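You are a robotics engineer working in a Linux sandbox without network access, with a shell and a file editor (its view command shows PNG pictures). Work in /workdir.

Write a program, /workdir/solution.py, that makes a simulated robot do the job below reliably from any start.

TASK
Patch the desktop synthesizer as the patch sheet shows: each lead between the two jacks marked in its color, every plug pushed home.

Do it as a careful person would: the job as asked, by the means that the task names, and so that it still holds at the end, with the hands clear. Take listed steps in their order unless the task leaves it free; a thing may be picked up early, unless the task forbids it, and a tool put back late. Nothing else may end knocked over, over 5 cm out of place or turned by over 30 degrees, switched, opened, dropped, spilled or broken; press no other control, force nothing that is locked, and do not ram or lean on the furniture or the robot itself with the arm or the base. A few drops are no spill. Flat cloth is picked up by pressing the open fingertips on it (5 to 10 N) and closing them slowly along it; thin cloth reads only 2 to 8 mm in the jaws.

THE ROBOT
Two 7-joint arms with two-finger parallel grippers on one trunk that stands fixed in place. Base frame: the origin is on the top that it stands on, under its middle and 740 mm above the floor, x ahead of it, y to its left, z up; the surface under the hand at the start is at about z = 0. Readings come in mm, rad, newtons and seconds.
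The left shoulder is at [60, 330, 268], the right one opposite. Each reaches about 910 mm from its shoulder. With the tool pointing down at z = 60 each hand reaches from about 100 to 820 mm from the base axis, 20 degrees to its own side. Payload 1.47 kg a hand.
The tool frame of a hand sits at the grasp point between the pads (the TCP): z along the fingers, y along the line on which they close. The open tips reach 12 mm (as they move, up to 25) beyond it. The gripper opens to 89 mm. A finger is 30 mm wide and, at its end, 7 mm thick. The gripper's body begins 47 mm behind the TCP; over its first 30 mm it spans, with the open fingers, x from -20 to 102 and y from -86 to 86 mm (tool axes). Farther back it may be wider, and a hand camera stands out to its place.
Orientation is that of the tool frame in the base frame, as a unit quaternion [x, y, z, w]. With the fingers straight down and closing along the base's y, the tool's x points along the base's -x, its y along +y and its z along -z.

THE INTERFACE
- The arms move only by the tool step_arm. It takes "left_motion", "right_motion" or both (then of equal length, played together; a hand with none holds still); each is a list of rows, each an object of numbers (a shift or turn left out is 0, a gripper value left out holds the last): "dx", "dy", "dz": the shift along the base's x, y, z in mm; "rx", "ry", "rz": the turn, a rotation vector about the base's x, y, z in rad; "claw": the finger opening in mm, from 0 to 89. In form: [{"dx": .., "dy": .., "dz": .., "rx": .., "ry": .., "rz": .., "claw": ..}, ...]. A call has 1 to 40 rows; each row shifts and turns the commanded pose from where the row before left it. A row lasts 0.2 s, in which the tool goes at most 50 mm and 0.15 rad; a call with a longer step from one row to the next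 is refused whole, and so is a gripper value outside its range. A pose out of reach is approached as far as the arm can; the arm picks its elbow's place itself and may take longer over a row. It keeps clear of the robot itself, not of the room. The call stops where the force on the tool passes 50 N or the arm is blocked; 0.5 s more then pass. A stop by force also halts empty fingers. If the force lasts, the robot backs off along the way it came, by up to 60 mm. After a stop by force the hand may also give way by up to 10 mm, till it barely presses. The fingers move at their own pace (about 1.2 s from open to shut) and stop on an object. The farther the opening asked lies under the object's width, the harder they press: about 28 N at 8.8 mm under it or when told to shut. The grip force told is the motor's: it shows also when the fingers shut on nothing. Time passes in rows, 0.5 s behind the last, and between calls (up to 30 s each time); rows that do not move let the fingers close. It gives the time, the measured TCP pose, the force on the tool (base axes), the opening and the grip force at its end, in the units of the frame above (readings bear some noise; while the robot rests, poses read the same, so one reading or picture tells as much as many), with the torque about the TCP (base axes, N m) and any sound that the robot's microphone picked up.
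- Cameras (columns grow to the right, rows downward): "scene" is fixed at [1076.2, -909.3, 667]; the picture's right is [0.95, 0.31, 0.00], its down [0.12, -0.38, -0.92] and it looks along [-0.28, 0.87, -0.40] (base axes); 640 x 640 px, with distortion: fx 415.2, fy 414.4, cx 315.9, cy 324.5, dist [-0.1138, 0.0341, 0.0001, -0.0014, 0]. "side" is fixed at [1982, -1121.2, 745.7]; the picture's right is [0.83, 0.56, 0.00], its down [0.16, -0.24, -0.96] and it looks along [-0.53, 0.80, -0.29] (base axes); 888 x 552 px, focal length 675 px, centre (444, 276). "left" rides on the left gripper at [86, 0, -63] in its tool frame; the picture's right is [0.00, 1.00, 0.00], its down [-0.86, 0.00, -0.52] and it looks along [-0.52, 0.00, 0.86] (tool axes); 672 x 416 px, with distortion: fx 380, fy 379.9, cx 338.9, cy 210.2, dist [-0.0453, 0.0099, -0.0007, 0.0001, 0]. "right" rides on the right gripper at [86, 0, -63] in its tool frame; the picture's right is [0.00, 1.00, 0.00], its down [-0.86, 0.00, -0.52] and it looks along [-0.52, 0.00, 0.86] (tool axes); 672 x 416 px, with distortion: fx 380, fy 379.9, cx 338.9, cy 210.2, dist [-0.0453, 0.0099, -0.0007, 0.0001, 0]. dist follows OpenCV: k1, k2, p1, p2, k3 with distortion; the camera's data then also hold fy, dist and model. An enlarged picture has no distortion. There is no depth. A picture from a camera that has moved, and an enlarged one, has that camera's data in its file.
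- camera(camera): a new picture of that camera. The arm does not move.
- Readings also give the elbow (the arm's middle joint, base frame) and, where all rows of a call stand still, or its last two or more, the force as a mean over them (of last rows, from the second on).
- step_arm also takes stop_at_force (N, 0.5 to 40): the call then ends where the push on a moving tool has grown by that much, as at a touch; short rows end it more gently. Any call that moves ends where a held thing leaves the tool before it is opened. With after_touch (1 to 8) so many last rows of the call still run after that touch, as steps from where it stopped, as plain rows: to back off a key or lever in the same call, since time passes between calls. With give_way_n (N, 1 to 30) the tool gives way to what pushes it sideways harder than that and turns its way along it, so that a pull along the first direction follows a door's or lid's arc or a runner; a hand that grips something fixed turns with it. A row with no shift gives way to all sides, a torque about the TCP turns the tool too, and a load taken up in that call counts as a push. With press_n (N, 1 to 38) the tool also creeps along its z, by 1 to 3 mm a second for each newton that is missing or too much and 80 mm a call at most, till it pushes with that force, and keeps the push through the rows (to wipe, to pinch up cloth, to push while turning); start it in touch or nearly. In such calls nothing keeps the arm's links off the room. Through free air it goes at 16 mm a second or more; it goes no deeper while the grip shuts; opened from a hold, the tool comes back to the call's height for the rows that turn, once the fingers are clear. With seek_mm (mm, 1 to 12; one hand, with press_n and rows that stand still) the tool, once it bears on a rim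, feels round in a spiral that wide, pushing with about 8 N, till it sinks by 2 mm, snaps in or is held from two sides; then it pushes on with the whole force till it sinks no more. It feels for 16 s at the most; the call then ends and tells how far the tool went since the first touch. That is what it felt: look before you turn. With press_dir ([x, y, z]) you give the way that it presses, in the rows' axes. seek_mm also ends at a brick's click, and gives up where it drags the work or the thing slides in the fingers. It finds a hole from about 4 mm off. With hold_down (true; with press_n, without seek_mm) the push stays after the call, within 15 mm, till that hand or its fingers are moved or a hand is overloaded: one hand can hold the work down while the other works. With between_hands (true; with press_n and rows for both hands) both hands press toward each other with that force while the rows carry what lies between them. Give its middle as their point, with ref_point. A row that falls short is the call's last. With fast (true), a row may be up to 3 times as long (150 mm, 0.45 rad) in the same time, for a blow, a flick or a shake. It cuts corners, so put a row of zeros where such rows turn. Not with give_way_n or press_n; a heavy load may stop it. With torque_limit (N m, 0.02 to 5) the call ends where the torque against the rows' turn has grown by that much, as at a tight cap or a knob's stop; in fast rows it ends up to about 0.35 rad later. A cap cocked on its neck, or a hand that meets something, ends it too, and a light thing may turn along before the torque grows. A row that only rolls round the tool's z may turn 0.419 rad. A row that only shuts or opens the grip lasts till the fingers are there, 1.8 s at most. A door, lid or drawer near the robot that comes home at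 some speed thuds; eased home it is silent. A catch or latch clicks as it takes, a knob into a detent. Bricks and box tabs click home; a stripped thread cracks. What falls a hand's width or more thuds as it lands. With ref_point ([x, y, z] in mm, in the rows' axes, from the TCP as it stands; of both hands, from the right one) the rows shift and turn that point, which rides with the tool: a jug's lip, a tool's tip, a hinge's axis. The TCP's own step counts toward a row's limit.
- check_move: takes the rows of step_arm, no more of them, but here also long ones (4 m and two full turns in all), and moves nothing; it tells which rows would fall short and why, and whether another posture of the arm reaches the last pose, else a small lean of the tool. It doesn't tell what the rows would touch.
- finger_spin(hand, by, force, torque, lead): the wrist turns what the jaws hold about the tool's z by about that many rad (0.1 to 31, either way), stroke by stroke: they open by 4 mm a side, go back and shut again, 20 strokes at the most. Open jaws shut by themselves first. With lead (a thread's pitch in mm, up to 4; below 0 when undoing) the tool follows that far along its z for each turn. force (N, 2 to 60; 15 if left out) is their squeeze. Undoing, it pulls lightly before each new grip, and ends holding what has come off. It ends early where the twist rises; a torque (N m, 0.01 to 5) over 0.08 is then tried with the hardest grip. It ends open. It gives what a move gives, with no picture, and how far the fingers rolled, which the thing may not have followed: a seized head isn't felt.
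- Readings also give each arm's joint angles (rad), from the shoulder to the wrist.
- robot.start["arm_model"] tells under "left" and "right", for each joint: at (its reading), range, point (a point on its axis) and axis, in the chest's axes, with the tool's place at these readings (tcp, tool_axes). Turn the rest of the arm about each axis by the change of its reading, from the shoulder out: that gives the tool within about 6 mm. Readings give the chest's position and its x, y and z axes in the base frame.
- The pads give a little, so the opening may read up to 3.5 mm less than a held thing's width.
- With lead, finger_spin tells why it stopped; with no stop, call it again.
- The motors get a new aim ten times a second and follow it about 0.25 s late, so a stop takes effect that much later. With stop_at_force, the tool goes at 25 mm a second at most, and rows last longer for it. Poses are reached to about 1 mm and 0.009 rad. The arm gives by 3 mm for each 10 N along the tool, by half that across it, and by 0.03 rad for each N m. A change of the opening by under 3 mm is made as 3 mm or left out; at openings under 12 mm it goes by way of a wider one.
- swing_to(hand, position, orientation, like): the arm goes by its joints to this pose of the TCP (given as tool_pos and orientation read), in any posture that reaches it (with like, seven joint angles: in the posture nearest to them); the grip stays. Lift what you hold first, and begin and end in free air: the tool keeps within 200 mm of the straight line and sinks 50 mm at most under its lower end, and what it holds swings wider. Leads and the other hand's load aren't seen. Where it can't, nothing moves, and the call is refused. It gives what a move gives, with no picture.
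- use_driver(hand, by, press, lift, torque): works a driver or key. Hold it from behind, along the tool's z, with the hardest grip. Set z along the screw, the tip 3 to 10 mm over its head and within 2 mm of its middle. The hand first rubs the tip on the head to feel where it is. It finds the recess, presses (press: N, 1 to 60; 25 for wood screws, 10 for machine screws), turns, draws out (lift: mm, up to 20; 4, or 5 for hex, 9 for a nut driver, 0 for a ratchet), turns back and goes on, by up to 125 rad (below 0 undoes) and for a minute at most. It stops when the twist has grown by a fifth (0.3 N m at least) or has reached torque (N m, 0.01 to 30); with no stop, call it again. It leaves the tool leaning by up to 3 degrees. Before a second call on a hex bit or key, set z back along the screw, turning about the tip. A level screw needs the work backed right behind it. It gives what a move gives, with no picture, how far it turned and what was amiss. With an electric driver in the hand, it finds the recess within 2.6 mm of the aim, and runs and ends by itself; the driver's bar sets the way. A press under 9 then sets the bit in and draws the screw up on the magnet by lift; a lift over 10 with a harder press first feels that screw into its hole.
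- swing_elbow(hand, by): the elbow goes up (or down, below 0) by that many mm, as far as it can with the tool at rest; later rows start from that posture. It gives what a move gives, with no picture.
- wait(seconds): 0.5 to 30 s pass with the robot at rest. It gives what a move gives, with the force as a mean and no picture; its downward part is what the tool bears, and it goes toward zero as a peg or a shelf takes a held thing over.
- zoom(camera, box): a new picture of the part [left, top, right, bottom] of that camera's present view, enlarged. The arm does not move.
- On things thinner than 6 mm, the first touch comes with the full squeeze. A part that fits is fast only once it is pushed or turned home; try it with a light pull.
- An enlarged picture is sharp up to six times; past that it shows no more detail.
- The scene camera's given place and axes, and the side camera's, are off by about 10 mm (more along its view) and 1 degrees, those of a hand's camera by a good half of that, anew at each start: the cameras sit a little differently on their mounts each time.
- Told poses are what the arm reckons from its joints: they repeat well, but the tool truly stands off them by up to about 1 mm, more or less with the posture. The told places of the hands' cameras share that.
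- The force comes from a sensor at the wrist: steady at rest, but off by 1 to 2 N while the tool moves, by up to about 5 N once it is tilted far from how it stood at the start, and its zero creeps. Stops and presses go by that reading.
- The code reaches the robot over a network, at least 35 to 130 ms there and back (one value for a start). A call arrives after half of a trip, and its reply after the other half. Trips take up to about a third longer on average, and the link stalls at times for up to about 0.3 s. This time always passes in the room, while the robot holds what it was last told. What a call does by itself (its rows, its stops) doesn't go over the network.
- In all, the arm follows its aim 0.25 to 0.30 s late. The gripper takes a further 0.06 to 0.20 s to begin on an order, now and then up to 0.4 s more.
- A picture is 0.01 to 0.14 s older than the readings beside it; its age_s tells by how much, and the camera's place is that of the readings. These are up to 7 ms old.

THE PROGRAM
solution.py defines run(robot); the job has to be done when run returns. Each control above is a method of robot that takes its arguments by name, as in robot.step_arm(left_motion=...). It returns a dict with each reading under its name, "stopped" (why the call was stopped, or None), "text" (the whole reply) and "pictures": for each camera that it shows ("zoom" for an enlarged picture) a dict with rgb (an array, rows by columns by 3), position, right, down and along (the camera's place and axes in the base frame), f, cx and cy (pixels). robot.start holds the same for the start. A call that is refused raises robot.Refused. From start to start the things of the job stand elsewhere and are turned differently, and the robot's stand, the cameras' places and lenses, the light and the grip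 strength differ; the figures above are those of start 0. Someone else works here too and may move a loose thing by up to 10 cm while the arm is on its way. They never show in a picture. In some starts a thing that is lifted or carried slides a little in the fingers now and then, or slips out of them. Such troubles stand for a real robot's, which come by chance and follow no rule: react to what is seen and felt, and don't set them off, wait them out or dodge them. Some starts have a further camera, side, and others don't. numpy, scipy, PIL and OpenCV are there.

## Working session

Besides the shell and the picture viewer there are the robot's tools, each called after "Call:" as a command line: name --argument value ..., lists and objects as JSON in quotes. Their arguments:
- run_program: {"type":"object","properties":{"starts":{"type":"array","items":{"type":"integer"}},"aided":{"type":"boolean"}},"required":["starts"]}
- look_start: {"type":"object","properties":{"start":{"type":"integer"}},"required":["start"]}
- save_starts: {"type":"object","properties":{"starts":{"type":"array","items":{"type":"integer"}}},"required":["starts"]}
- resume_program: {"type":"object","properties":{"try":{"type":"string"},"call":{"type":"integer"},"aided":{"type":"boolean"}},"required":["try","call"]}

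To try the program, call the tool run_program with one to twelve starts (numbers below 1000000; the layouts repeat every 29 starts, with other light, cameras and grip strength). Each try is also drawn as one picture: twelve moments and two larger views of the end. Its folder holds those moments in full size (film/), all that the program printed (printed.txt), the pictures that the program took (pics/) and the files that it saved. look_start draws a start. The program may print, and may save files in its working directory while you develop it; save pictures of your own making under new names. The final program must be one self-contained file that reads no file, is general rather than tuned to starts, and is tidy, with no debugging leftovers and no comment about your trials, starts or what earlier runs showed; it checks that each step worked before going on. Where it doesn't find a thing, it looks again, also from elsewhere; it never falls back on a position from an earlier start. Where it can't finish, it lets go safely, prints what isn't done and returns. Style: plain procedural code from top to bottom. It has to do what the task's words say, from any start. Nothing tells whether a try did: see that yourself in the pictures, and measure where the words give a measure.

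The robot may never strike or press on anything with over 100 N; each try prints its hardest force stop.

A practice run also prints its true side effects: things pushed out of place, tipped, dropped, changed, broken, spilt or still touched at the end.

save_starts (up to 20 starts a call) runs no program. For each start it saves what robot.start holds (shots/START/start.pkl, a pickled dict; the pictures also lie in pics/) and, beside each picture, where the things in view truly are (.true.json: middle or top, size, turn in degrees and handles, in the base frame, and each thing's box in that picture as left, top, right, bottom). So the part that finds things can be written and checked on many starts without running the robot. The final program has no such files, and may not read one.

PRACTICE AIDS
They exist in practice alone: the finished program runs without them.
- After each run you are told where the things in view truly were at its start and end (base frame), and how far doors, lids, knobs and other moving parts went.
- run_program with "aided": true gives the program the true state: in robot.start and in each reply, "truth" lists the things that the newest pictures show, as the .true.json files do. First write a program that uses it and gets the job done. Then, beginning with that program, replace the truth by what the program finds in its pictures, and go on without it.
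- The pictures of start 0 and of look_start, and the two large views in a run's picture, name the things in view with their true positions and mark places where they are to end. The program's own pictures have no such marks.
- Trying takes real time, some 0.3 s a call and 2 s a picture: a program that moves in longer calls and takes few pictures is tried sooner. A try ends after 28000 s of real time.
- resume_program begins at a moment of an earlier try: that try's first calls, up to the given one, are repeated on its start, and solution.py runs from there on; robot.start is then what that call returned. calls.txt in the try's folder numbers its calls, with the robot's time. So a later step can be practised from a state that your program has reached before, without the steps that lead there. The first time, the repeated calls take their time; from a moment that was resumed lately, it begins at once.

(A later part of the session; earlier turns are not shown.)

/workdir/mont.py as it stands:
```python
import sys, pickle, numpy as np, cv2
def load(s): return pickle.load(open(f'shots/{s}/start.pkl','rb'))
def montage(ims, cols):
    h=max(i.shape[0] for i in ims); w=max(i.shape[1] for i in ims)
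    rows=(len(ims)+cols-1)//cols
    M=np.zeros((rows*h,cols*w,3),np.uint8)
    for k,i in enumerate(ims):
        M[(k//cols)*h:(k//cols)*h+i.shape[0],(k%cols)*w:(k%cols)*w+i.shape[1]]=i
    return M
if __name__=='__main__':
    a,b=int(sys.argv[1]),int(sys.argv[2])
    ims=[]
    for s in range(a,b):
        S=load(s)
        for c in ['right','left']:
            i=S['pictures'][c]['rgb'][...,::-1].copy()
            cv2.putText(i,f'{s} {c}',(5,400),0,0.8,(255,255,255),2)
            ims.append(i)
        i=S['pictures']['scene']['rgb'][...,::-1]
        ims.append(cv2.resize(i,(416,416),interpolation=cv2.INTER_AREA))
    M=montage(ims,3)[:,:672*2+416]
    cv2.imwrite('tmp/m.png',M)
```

View /workdir/tmp/m.png

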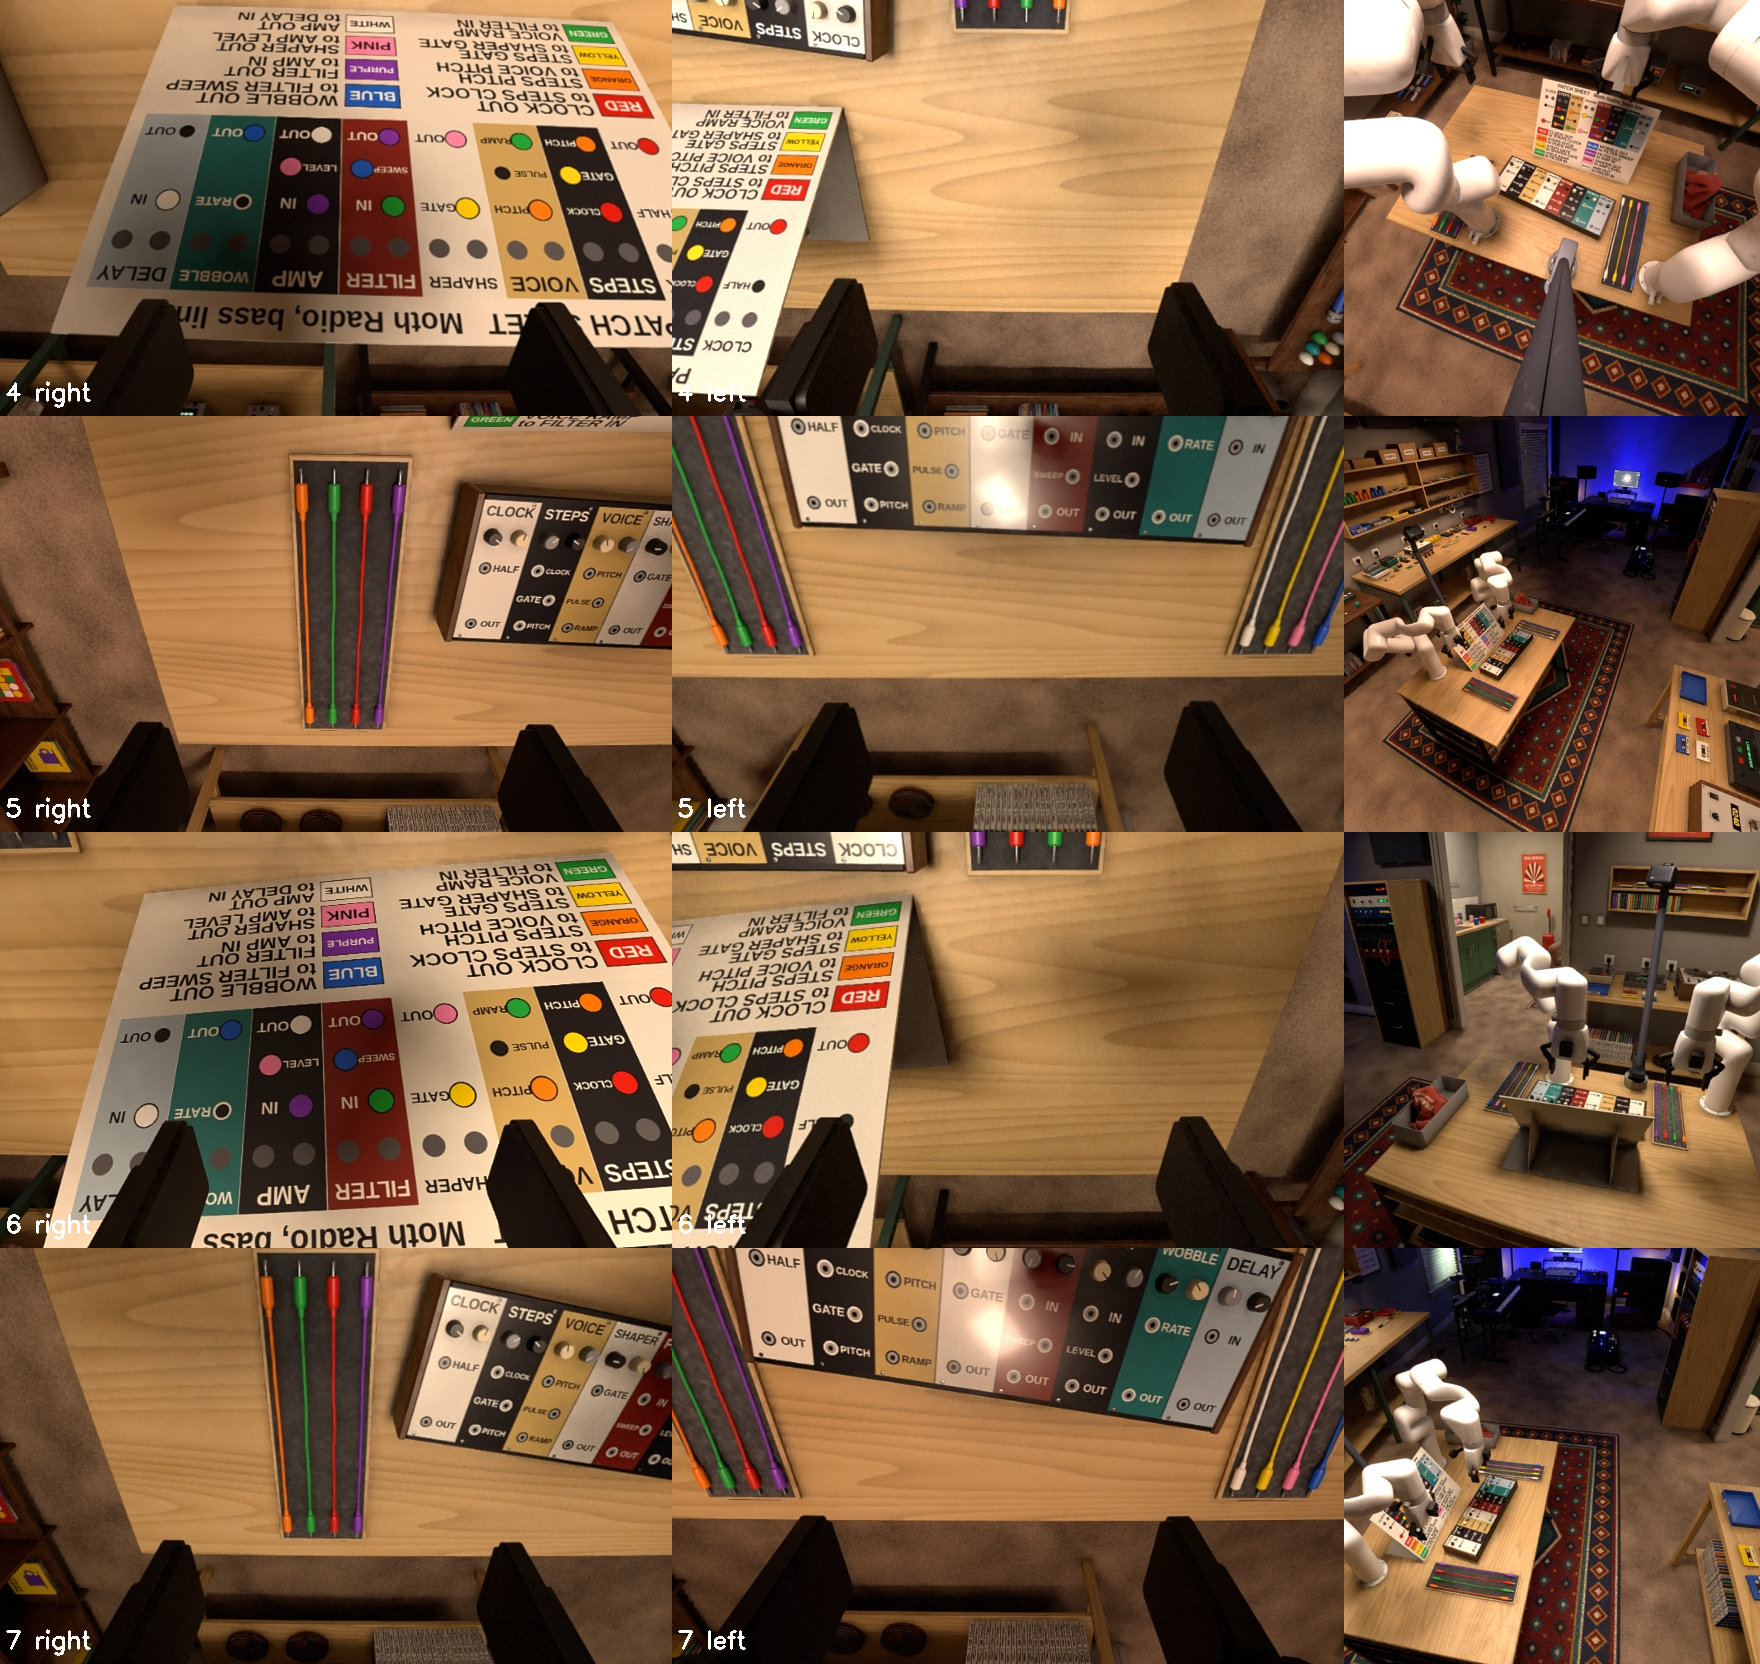

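```bash
cd /workdir && mkdir -p dev && cat > dev/lib0.py <<'EOF'
import time, pickle
import numpy as np, cv2
from scipy.spatial.transform import Rotation as Rot

DOWN = np.diag([-1., 1., -1.])
def rot(v): return Rot.from_rotvec(v).as_matrix()
def RZ(a): return rot([0,0,np.radians(a)])
def RY(a): return rot([0,np.radians(a),0])
def RX(a): return rot([np.radians(a),0,0])
class S: pass
G=S()
def init(robot):
    G.robot=robot; G.last=robot.start; G.n=0
def pose(h):
    return np.array(G.last[h+'_tool_pos'],float), Rot.from_quat(G.last[h+'_orientation']).as_matrix()
def call(name, show=False, **kw):
    t=time.time()
    r=getattr(G.robot,name)(**kw)
    if 'left_tool_pos' in r: G.last=r
    if show: print(name, '->', r['text'], list(r.get('pictures') or []), 'real %.1f'%(time.time()-t))
    return r
def brief(h,r=None,tag=''):
    r=r or G.last
    extra=[l for l in r['text'].split('\n') if not l.startswith(('left_','right_','chest','time_s'))]
    print(tag,'t',r['time_s'],r[h+'_tool_pos'],'F',r[h+'_wrist_force'],'w',r[h+'_grip_width'],r[h+'_grip_force'],'q',r[h+'_joint angles'],r['stopped'],extra)
def rows_to(h,p,R=None,step=40.,ang=0.13,claw=None):
    p0,R0=pose(h)
    d=np.array(p,float)-p0
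    w=Rot.from_matrix(R@R0.T).as_rotvec() if R is not None else np.zeros(3)
    n=int(max(1,np.ceil(np.linalg.norm(d)/step),np.ceil(np.linalg.norm(w)/ang)))
    row=dict(zip(['dx','dy','dz','rx','ry','rz'],[float(x) for x in np.r_[d,w]/n]))
    if claw is not None: row['claw']=claw
    return [dict(row) for _ in range(n)]
def go(h,p,R=None,step=40.,ang=0.13,claw=None,show=False,**kw):
    rows=rows_to(h,p,R,step,ang,claw)
    for i in range(0,len(rows),40):
        r=call('step_arm',show,**{h+'_motion':rows[i:i+40]},**kw)
        if r['stopped']: break
    brief(h,r,'go')
    return r
def grip(h,w):
    r=call('step_arm',**{h+'_motion':[{'claw':w}]}); brief(h,r,'grip'); return r
def keep(name,pic,h=None):
    pic=dict(pic); pic['state']={k:v for k,v in G.last.items() if k not in('pictures','scene','left','right','side','zoom')}
    pickle.dump(pic,open(name+'.pkl','wb'))
    cv2.imwrite(name+'.png',pic['rgb'][...,::-1])
def snap(c,name):
    r=call('camera',camera=c); keep(name,r['pictures'][c]); return r['pictures'][c]
def zoom(c,box,name):
    r=call('zoom',camera=c,box=[int(b) for b in box]); keep(name,r['pictures']['zoom']); return r['pictures']['zoom']
def proj(pic,P):
    d=np.array(P,float)-pic['position']
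    return np.array([pic['cx']+pic['f']*(d@pic['right'])/(d@pic['along']), pic['cy']+pic['f']*(d@pic['down'])/(d@pic['along'])])
def zoom_at(c,P,half,name):
    if c in('left','right'):
        p,R=pose(c)
        pic=dict(position=p+R@[86,0,-63],right=R@[0,1,0],down=R@[-.856,0,-.517],along=R@[-.517,0,.856],f=380,cx=339,cy=210)
    else: pic=G.cams[c]
    u=proj(pic,P)
    return zoom(c,[u[0]-half,u[1]-half,u[0]+half,u[1]+half],name)
EOF
cat > dev/e1.py <<'EOF'
def run(robot):
    init(robot)
    print(robot.start.get('truth'))
    r=go('right',[400,-190,200],DOWN,show=True)
    call('camera',True,camera='right')
    snap('right','a1')
    go('right',[380,-190,90],DOWN)
    snap('right','a2')
    zoom_at('right',[336,-190,14],100,'a3')
    call('zoom',True,camera='right',box=[300,150,400,250])
    call('zoom',True,camera='right',box=[0,0,672,416])
    call('zoom',True,camera='right',box=[200,0,500,100])
    grip('right',11)
    snap('right','a4')
    go('left',[440,130,330],RY(0)@DOWN)
    go('left',[470,130,330],RY(25)@DOWN)
    snap('left','a5')
    zoom('left',[100,100,340,340],'a6')
    zoom('left',[340,100,580,340],'a7')
    snap('scene','a8')
    zoom('scene',[100,300,220,420],'a9')
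    call('check_move',True,right_motion=[{'dx':900}])
    call('check_move',True,right_motion=[{'dx':100,'ry':-1.1}])
EOF
cat dev/lib0.py dev/e1.py > solution.py
```

```text
(no output)
```

Call:
run_program --starts '[0]' --aided true

```text
start 0: the program ran to its end; ended at 11 s after 20 calls; force stops 0; side effects: none; picture: runs/003_start0/film.png
truly, at the start (base frame, mm): red mini lead middle [489.0, -176.0, 11.0]; red mini plug middle [643.0, -178.0, 14.0], turned -93.0 degrees; red mini plug middle [336.0, -174.0, 14.0], turned 87.0 degrees; orange mini lead middle [488.0, -240.0, 11.0]; orange mini plug middle [642.0, -242.0, 14.0], turned -93.0 degrees; orange mini plug middle [335.0, -238.0, 14.0], turned 87.0 degrees; yellow mini lead middle [481.0, 430.0, 11.0]; yellow mini plug middle [635.0, 426.0, 14.0], turned -94.0 degrees; yellow mini plug middle [328.0, 434.0, 14.0], turned 86.0 degrees; green mini lead middle [489.0, -208.0, 11.0]; green mini plug middle [642.0, -210.0, 14.0], turned -93.0 degrees; green mini plug middle [335.0, -206.0, 14.0], turned 87.0 degrees; blue mini lead middle [483.0, 494.0, 11.0]; blue mini plug middle [636.0, 490.0, 14.0], turned -94.0 degrees; purple mini lead middle [490.0, -144.0, 11.0]; purple mini plug middle [643.0, -146.0, 14.0], turned -93.0 degrees
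truly, at the end (base frame, mm): red mini lead middle [489.0, -176.0, 11.0]; red mini plug middle [643.0, -178.0, 14.0], turned -93.0 degrees; red mini plug middle [336.0, -174.0, 14.0], turned 87.0 degrees; orange mini lead middle [488.0, -240.0, 11.0]; orange mini plug middle [642.0, -242.0, 14.0], turned -93.0 degrees; orange mini plug middle [335.0, -238.0, 14.0], turned 87.0 degrees; yellow mini lead middle [481.0, 430.0, 11.0]; yellow mini plug middle [635.0, 426.0, 14.0], turned -94.0 degrees; yellow mini plug middle [328.0, 434.0, 14.0], turned 86.0 degrees; green mini lead middle [489.0, -208.0, 11.0]; green mini plug middle [642.0, -210.0, 14.0], turned -93.0 degrees; green mini plug middle [335.0, -206.0, 14.0], turned 87.0 degrees; blue mini lead middle [483.0, 494.0, 11.0]; blue mini plug middle [636.0, 490.0, 14.0], turned -94.0 degrees; purple mini lead middle [490.0, -144.0, 11.0]; purple mini plug middle [643.0, -146.0, 14.0], turned -93.0 degrees
144.0, 11.0], 'corners': [[615.0, -146.0, 14.0], [365.0, -142.0, 14.0], [365.0, -142.0, 14.0], [615.0, -146.0, 14.0]], 'top_z': 14.0}, {'name': 'purple mini plug', 'centre': [643.0, -146.0, 14.0], 'size': [11.0, 11.0, 41.0], 'yaw': -93.0, 'tilt': 90, 'foot_top_z': [8.0, 19.0]}]
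step_arm -> time_s: 1.4
left_tool_pos: [377.7, 104.8, 352.6]
left_orientation: [-0.001, 1.0, 0.0, 0.0]
left_wrist_force: [0.1, 0.0, 0.0]
left_ft_torque: [0.0, 0.01, 0.0]
left_grip_width: 88.8
left_grip_force: 0.1
left_joint angles: [0.864, -0.307, -0.206, 1.99, -0.063, 1.454, -2.466]
left_elbow: [43.1, 367.0, 562.9]
right_tool_pos: [400.1, -189.7, 199.6]
right_orientation: [-0.001, 1.0, -0.002, -0.002]
right_wrist_force: [0.2, 0.1, 0.1]
right_ft_torque: [-0.01, 0.03, 0.01]
right_grip_width: 88.8
right_grip_force: 0.2
right_joint angles: [1.072, -0.382, -0.634, 2.431, -0.26, 1.044, -2.536]
right_elbow: [53.9, -406.1, 556.2]
right joints allow a turn about the tool's z of: [5.934, -1.222]
chest position: [-0.0, -0.0, 268.1]
chest axes: [[1.0, 0.0, 0.0], [0.0, 1.0, 0.0], [0.0, 0.0, 1.0]] [] real 1.5
go t 1.4 [400.1, -189.7, 199.6] F [0.2, 0.1, 0.1] w 88.8 0.2 q [1.072, -0.382, -0.634, 2.431, -0.26, 1.044, -2.536] None ["right joints allow a turn about the tool's z of: [5.934, -1.222]"]
camera -> taken ['right'] real 0.7
go t 3.2 [380.4, -189.9, 90.8] F [0.3, 0.4, 0.5] w 88.8 0.1 q [1.091, -0.202, -0.702, 2.655, -0.215, 0.649, -2.569] None ["right joints allow a turn about the tool's z of: [5.76, -1.047]"]
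zoom -> 4.15 times; it has an f, cx and cy of its own ['zoom'] real 0.6
zoom -> 0.96 times; it has an f, cx and cy of its own ['zoom'] real 0.6
zoom -> 2.20 times; it has an f, cx and cy of its own ['zoom'] real 0.5
grip t 5.8 [380.2, -190.1, 90.5] F [0.2, 0.0, 0.1] w 11.2 0.1 q [1.091, -0.202, -0.702, 2.655, -0.215, 0.651, -2.569] None ["right joints allow a turn about the tool's z of: [5.76, -1.047]"]
go t 7.7 [439.2, 128.8, 330.6] F [0.1, 0.2, -0.1] w 88.8 0.1 q [0.815, -0.178, -0.297, 1.93, -0.052, 1.382, -2.608] None ["left joints allow a turn about the tool's z of: [0.349, -5.76]"]
go t 9.8 [470.5, 131.9, 328.9] F [1.0, 0.9, 0.1] w 88.8 0.0 q [0.67, 0.309, -0.391, 1.36, 0.246, 1.913, -2.84] None ["left joints allow a turn about the tool's z of: [0.175, -6.283]"]
check_move -> right hand would fall short: row 1 (row 1: the arm is stretched; short by 511.0 mm and 0.0 rad; no clear posture reaches the last pose from here) [] real 0.5
check_move -> every row is in reach [] real 0.2
```

```bash
cd /workdir; ls -R runs/003_start0 | head -70; cat runs/003_start0/calls.txt | cut -c1-200; cat > v.py <<'EOF'
import sys, cv2, numpy as np, glob
from mont import montage
# usage: v.py cols scale files...
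cols=int(sys.argv[1]); sc=float(sys.argv[2])
ims=[]
for f in sys.argv[3:]:
    i=cv2.imread(f)
    if i is None: print('missing',f); continue
    if sc!=1: i=cv2.resize(i,None,fx=sc,fy=sc,interpolation=cv2.INTER_AREA if sc<1 else cv2.INTER_CUBIC)
    cv2.putText(i,f.split('/')[-1][:-4],(3,15),0,0.5,(0,255,255),1)
    ims.append(i)
cv2.imwrite('/workdir/tmp/m.png',montage(ims,cols))
EOF
python3 v.py 3 1 runs/003_start0/a{1,2,3,4,5,6,7,9}.png
```

```text
runs/003_start0:
a1.pkl
a1.png
a2.pkl
a2.png
a3.pkl
a3.png
a4.pkl
a4.png
a5.pkl
a5.png
a6.pkl
a6.png
a7.pkl
a7.png
a8.pkl
a8.png
a9.pkl
a9.png
calls.txt
film
film.png
pics
printed.txt
solution.py

runs/003_start0/film:
00_0s.png
01_0s.png
02_6s.png
03_6s.png
04_6s.png
05_6s.png
06_10s.png
07_10s.png
08_10s.png
09_10s.png
10_11s.png
11_11s.png

runs/003_start0/pics:
000_left.json
000_left.png
000_right.json
000_right.png
000_scene.json
000_scene.png
000_side.json
000_side.png
002_right.json
002_right.png
003_right.json
003_right.png
005_right.json
005_right.png
006_zoom.json
006_zoom.png
007_zoom.json
007_zoom.png
008_zoom.json
008_zoom.png
009_zoom.json
009_zoom.png
012_right.json
012_right.png
015_left.json
015_left.png
016_zoom.json
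016_zoom.png
017_zoom.json
1 1.4 s step_arm
2 1.5 s camera
3 1.6 s camera
4 3.2 s step_arm
5 3.3 s camera
6 3.4 s zoom
7 3.5 s zoom
8 3.6 s zoom
9 3.7 s zoom
10 5.8 s step_arm
11 5.8 s camera
12 7.7 s step_arm
13 9.8 s step_arm
14 9.9 s camera
15 10.0 s zoom
16 10.2 s zoom
17 10.3 s camera
18 10.4 s zoom
19 10.6 s check_move
20 10.7 s check_move
```

View /workdir/tmp/m.png

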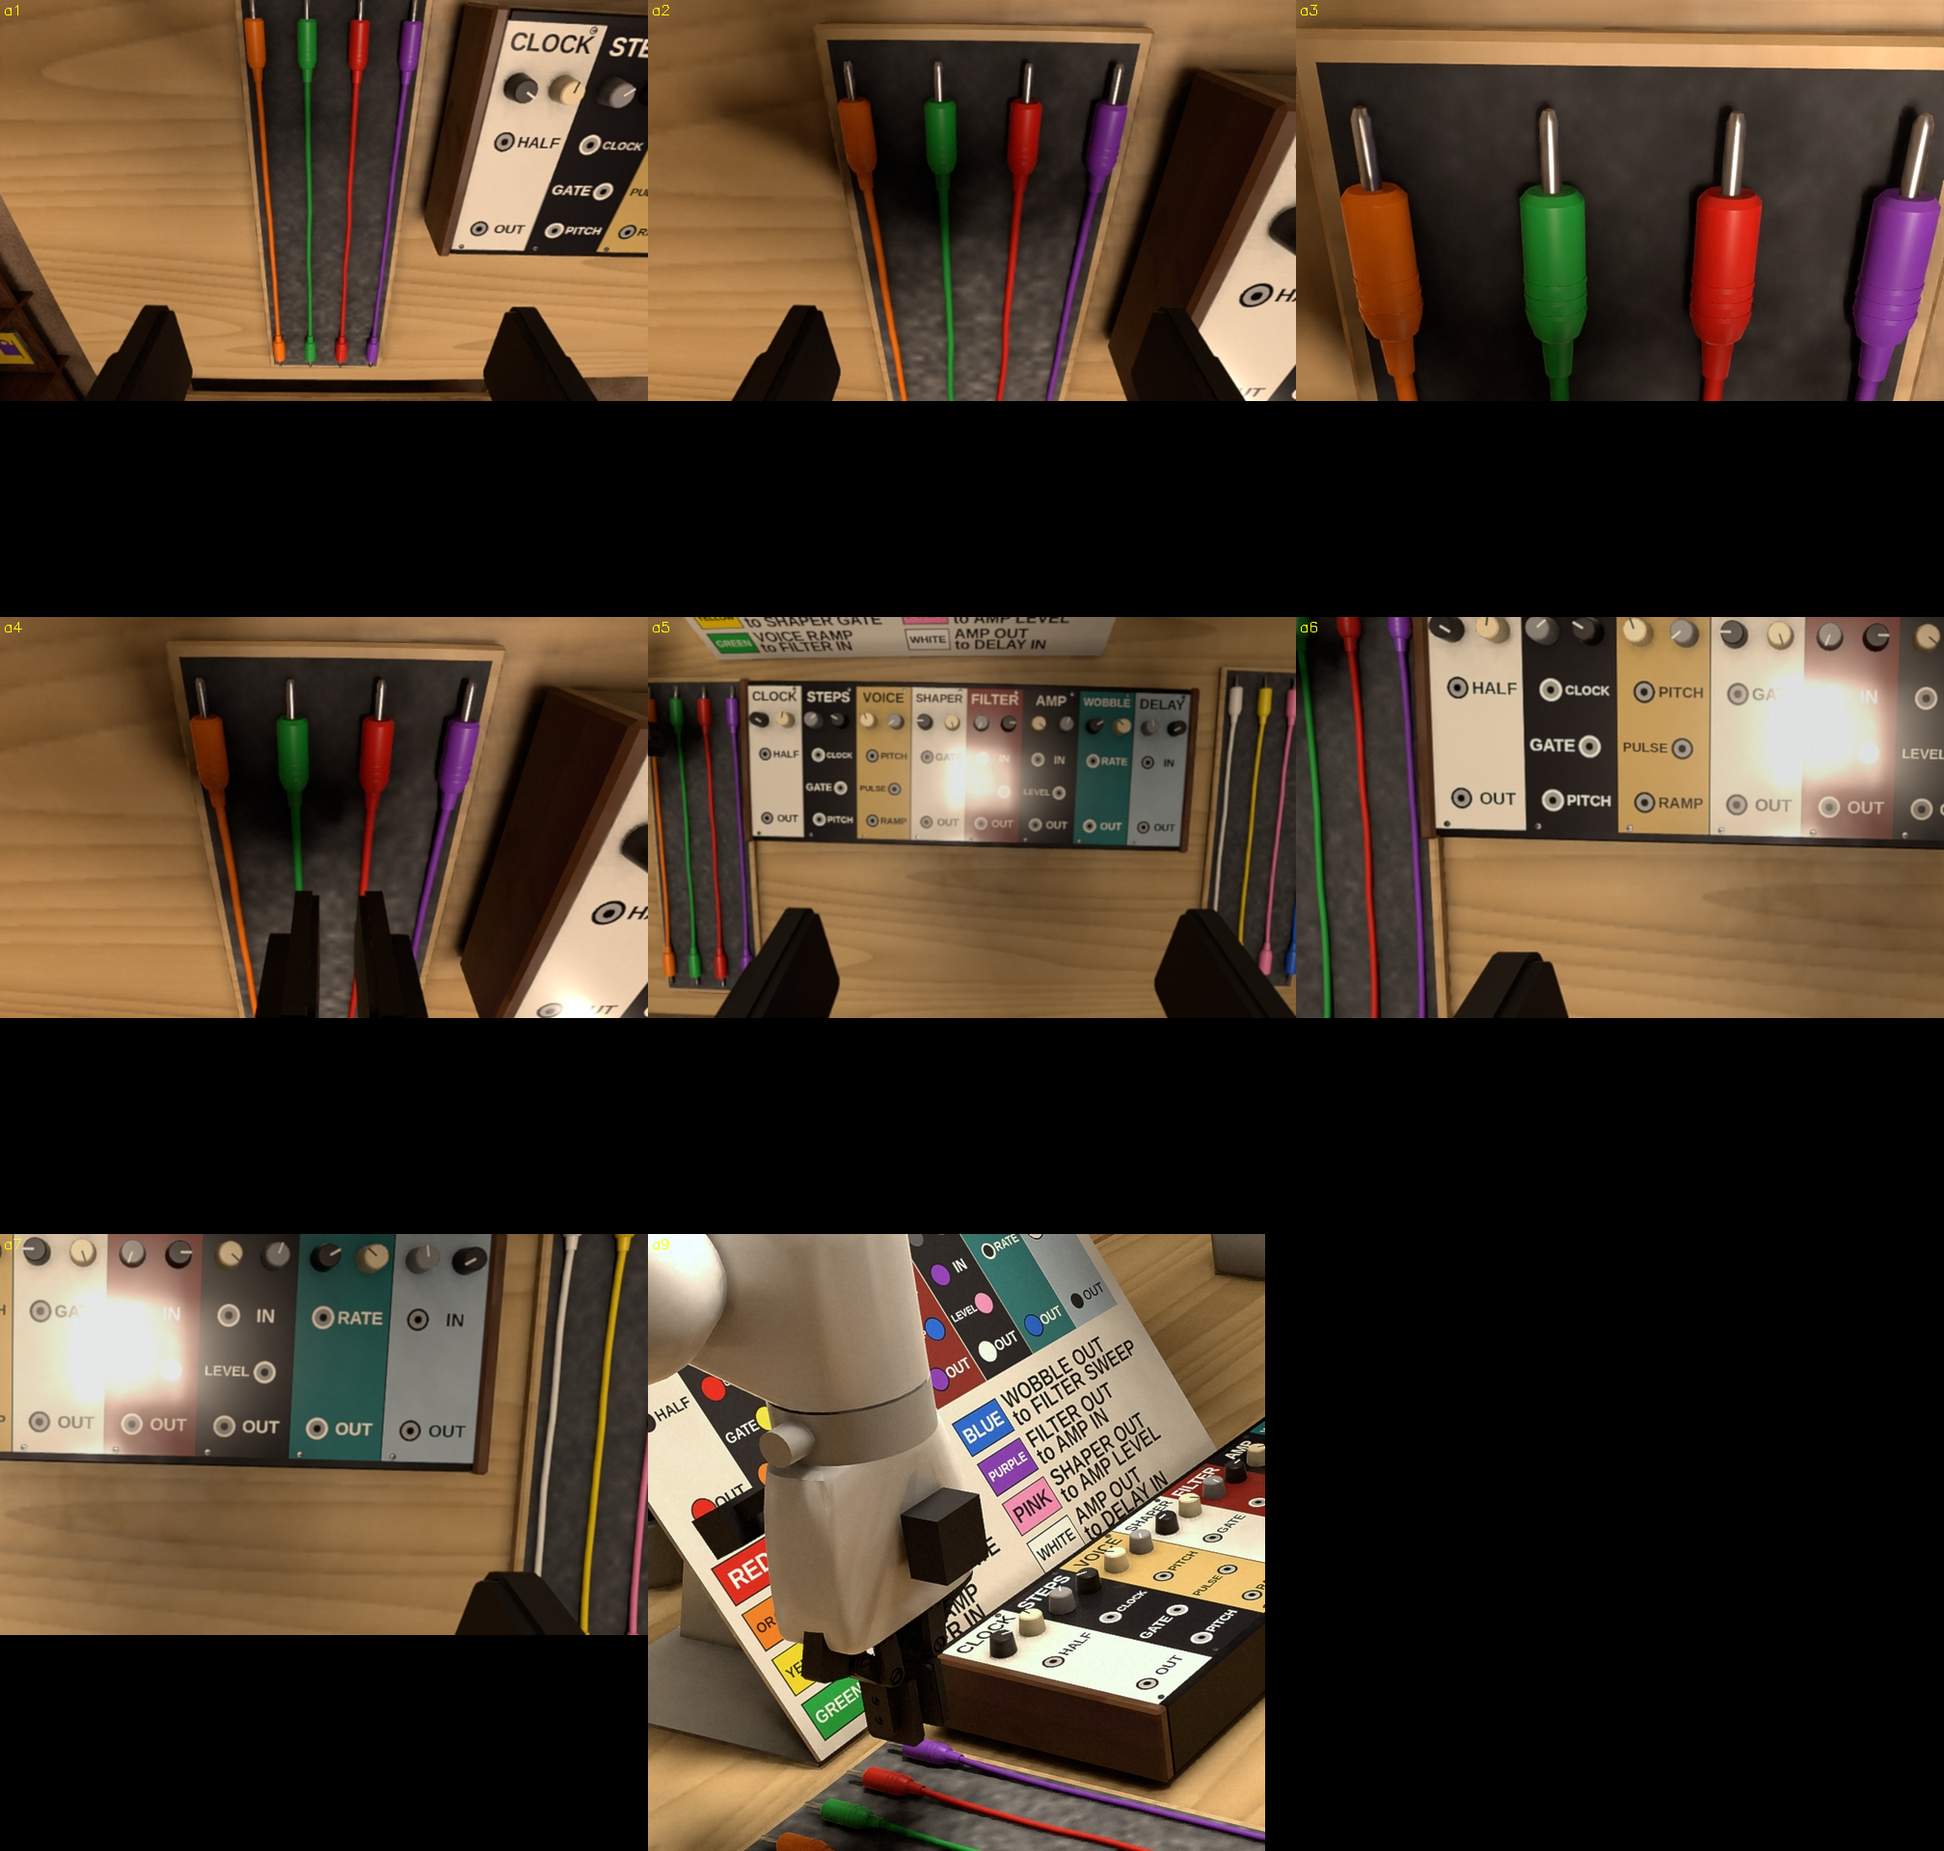

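```bash
cd /workdir && cat >> dev/lib0.py <<'EOF'
def look_pose(cam_pos, target, up_hint):
    """tool pose whose camera is at cam_pos looking at target; picture-down near -up_hint"""
    a=np.array(target,float)-cam_pos; a/=np.linalg.norm(a)
    d=-np.array(up_hint,float); d=d-(d@a)*a; d/=np.linalg.norm(d)
    r=np.cross(d,a)
    C=np.c_[r,d,a]; Ct=np.array([[0,1,0],[-.856,0,-.517],[-.517,0,.856]]).T
    R=C@Ct.T; R=Rot.from_matrix(R).as_matrix()
    return np.array(cam_pos,float)-R@[86,0,-63],R
def truth(name):
    for t in G.truth:
        if name in t['name']: print('   T',{k:v for k,v in t.items() if k!='box'})
EOF
cat > dev/e2.py <<'EOF'
def run(robot):
    init(robot); G.cams=dict(robot.start['pictures'])
    go('right',[560,-210,250],DOWN,claw=11)
    p,R=look_pose([560,200,330],[560,-210,330],[0,0,1])
    go('left',[560,150,350],RZ(-90)@DOWN)
    go('left',p,R)
    snap('left','a1')
    zoom('left',[210,60,470,320],'a2')
    go('right',[560,-210,250],RZ(90)@DOWN)
    zoom('left',[210,60,470,320],'a3')
    grip('right',30)
    zoom('left',[280,220,400,340],'a4')
    go('right',[640,-210,100],DOWN,claw=24)
    p,R=look_pose([560,200,330],[560,-210,130],[0,0,1])
    go('left',p,R)
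    go('right',[638,-210,36],DOWN,claw=24)
    zoom_at('scene',[640,-210,30],40,'b1')
    grip('right',0)
    zoom_at('scene',[640,-210,30],40,'b2')
    go('right',[638,-210,90],DOWN)
    snap('right','b3')
    zoom_at('scene',[520,-210,100],90,'b4')
    go('right',[560,-210,180],DOWN)
    zoom_at('scene',[520,-210,100],90,'b5')
    snap('left','b6')
    go('right',[480,-260,300],DOWN)
    zoom_at('scene',[480,-210,150],90,'b7')
    go('right',[480,-260,380],DOWN)
    zoom_at('scene',[480,-210,200],100,'b8')
    snap('left','b9')
    call('wait',seconds=2)
    zoom_at('scene',[480,-210,200],100,'c1')
    r=call('camera',camera='scene'); G.truth=r['truth']; truth('green')
EOF
cat dev/lib0.py dev/e2.py > solution.py
```

```text
(no output)
```

Call:
run_program --starts '[0]' --aided true

```text
start 0: the program ran to its end; ended at 34 s after 29 calls; force stops 0; side effects: skiff lead green a is still touched; picture: runs/004_start0/film.png
truly, at the start (base frame, mm): red mini lead middle [489.0, -176.0, 11.0]; red mini plug middle [643.0, -178.0, 14.0], turned -93.0 degrees; red mini plug middle [336.0, -174.0, 14.0], turned 87.0 degrees; orange mini lead middle [488.0, -240.0, 11.0]; orange mini plug middle [642.0, -242.0, 14.0], turned -93.0 degrees; orange mini plug middle [335.0, -238.0, 14.0], turned 87.0 degrees; yellow mini lead middle [481.0, 430.0, 11.0]; yellow mini plug middle [635.0, 426.0, 14.0], turned -94.0 degrees; yellow mini plug middle [328.0, 434.0, 14.0], turned 86.0 degrees; green mini lead middle [489.0, -208.0, 11.0]; green mini plug middle [642.0, -210.0, 14.0], turned -93.0 degrees; green mini plug middle [335.0, -206.0, 14.0], turned 87.0 degrees; blue mini lead middle [483.0, 494.0, 11.0]; blue mini plug middle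 [636.0, 490.0, 14.0], turned -94.0 degrees; purple mini lead middle [490.0, -144.0, 11.0]; purple mini plug middle [643.0, -146.0, 14.0], turned -93.0 degrees
truly, at the end (base frame, mm): red mini lead middle [489.0, -176.0, 11.0]; red mini plug middle [643.0, -178.0, 14.0], turned -93.0 degrees; red mini plug middle [336.0, -174.0, 14.0], turned 87.0 degrees; orange mini lead middle [488.0, -240.0, 11.0]; orange mini plug middle [642.0, -242.0, 14.0], turned -92.0 degrees; orange mini plug middle [335.0, -238.0, 14.0], turned 88.0 degrees; yellow mini lead middle [481.0, 430.0, 11.0]; yellow mini plug middle [635.0, 426.0, 14.0], turned -93.0 degrees; yellow mini plug middle [328.0, 434.0, 14.0], turned 86.0 degrees; green mini lead middle [413.0, -262.0, 251.0]; green mini plug middle [484.0, -260.0, 357.0], turned -86.0 degrees; green mini plug middle [399.0, -266.0, 99.0], turned 0.0 degrees; blue mini lead middle [483.0, 494.0, 11.0]; blue mini plug middle [636.0, 490.0, 14.0], turned -92.0 degrees; blue mini plug middle [329.0, 498.0, 13.0], turned 89.0 degrees; purple mini lead middle [490.0, -144.0, 11.0]
.2 0.1 q [-0.63, 1.628, 2.234, 1.693, -1.546, 2.239, -3.058] None ['right hand out of reach, approached as far as the arm can: row 9 (row 9: joint 7 at its end (1 is at the shoulder); short by 0.0 mm and 0.122 rad)', "right joints allow a turn about the tool's z of: [6.109, 0.0]"]
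grip t 17.5 [559.7, -210.1, 249.6] F [-0.1, 0.1, 0.1] w 30.0 0.1 q [-0.63, 1.627, 2.234, 1.693, -1.546, 2.238, -3.058] None ["right joints allow a turn about the tool's z of: [6.109, 0.0]"]
go t 20.8 [639.6, -209.8, 100.3] F [0.1, -0.5, -0.2] w 24.4 0.0 q [-0.649, 1.733, 1.932, 1.581, -1.742, 1.929, -2.274] None ["right joints allow a turn about the tool's z of: [5.411, -0.698]"]
go t 22.2 [559.7, 129.8, 249.8] F [0.8, -0.6, -1.2] w 88.8 0.1 q [1.909, -1.532, -1.648, 2.108, 0.236, 0.714, -1.806] None ["left joints allow a turn about the tool's z of: [1.745, -5.411]"]
go t 23.4 [638.2, -210.1, 35.9] F [0.3, -0.3, 0.1] w 24.4 0.1 q [-0.712, 1.726, 1.749, 1.614, -1.716, 1.751, -2.26] None ["right joints allow a turn about the tool's z of: [5.411, -0.698]"]
grip t 24.7 [638.2, -210.1, 36.0] F [0.3, -0.2, 0.0] w 11.2 27.9 q [-0.712, 1.726, 1.749, 1.614, -1.716, 1.751, -2.26] None ["right joints allow a turn about the tool's z of: [5.411, -0.698]"]
go t 26.6 [638.2, -210.2, 88.9] F [0.0, -0.1, 0.1] w 11.2 28.3 q [-0.689, 1.648, 1.815, 1.592, -1.648, 1.817, -2.262] None ["right joints allow a turn about the tool's z of: [5.411, -0.698]"]
go t 28.4 [559.1, -210.8, 180.6] F [0.1, -0.2, -0.2] w 11.2 27.7 q [-0.808, 1.571, 1.977, 1.831, -1.463, 1.965, -2.098] None ["right joints allow a turn about the tool's z of: [5.236, -0.873]"]
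go t 30.2 [479.9, -260.5, 300.1] F [0.1, -0.4, 0.0] w 11.2 27.6 q [-0.944, 1.459, 2.248, 1.899, -1.192, 2.154, -2.026] None ["right joints allow a turn about the tool's z of: [5.76, -1.047]"]
go t 31.3 [480.5, -260.1, 380.1] F [-0.1, -0.2, -0.1] w 11.2 27.8 q [-0.859, 1.276, 2.316, 1.653, -1.115, 2.248, -2.072] None ["right joints allow a turn about the tool's z of: [5.76, -1.047]"]
   T {'name': 'green mini lead', 'centre': [414.0, -263.0, 251.0], 'corners': [[456.0, -260.0, 357.0], [401.0, -268.0, 128.0], [401.0, -268.0, 128.0], [456.0, -260.0, 357.0]], 'top_z': 357.0}
   T {'name': 'green mini plug', 'centre': [484.0, -260.0, 357.0], 'size': [11.0, 11.0, 41.0], 'yaw': -86.0, 'tilt': 90, 'foot_top_z': [352.0, 363.0]}
   T {'name': 'green mini plug', 'centre': [401.0, -269.0, 99.0], 'size': [11.0, 11.0, 41.0], 'yaw': 0.0, 'tilt': 2, 'foot_top_z': [79.0, 120.0]}
```

```bash
cd /workdir; cut -c1-330 runs/004_start0/printed.txt | head -8; python3 v.py 3 0.95 runs/004_start0/{a2,a3,a4,b3,b6,b9}.png; cp tmp/m.png tmp/m2.png;  python3 v.py 4 0.7 runs/004_start0/{b1,b2,b4,b5,b7,b8,c1}.png
```

```text
go t 2.6 [559.7, -210.3, 251.0] F [0.3, 0.0, 0.1] w 11.2 0.2 q [1.0, 0.19, -0.827, 1.812, 0.147, 1.203, -3.016] None ["right joints allow a turn about the tool's z of: [6.283, 0.0]"]
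go t 6.4 [512.1, 139.1, 351.1] F [-0.1, -0.2, -0.1] w 88.8 0.0 q [2.864, -1.527, -0.637, 1.504, -1.585, 2.505, -3.061] None ['left hand out of reach, approached as far as the arm can: row 10 (row 10: joint 7 at its end (1 is at the shoulder); short by 6.0 mm and 0.052 rad)', "left joints allow a turn about the tool's z of: [0.0,
go t 12.4 [561.0, 101.7, 287.9] F [0.1, 0.0, -0.9] w 88.8 0.1 q [2.011, -2.021, -1.571, 2.063, 0.194, 0.716, -1.902] None ["left joints allow a turn about the tool's z of: [1.047, -5.585]"]
go t 16.2 [559.6, -210.2, 249.6] F [-0.1, 0.0, 0.3] w 11.2 0.1 q [-0.63, 1.628, 2.234, 1.693, -1.546, 2.239, -3.058] None ['right hand out of reach, approached as far as the arm can: row 9 (row 9: joint 7 at its end (1 is at the shoulder); short by 0.0 mm and 0.122 rad)', "right joints allow a turn about the tool's z of: [6.109,
grip t 17.5 [559.7, -210.1, 249.6] F [-0.1, 0.1, 0.1] w 30.0 0.1 q [-0.63, 1.627, 2.234, 1.693, -1.546, 2.238, -3.058] None ["right joints allow a turn about the tool's z of: [6.109, 0.0]"]
go t 20.8 [639.6, -209.8, 100.3] F [0.1, -0.5, -0.2] w 24.4 0.0 q [-0.649, 1.733, 1.932, 1.581, -1.742, 1.929, -2.274] None ["right joints allow a turn about the tool's z of: [5.411, -0.698]"]
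go t 22.2 [559.7, 129.8, 249.8] F [0.8, -0.6, -1.2] w 88.8 0.1 q [1.909, -1.532, -1.648, 2.108, 0.236, 0.714, -1.806] None ["left joints allow a turn about the tool's z of: [1.745, -5.411]"]
go t 23.4 [638.2, -210.1, 35.9] F [0.3, -0.3, 0.1] w 24.4 0.1 q [-0.712, 1.726, 1.749, 1.614, -1.716, 1.751, -2.26] None ["right joints allow a turn about the tool's z of: [5.411, -0.698]"]
```

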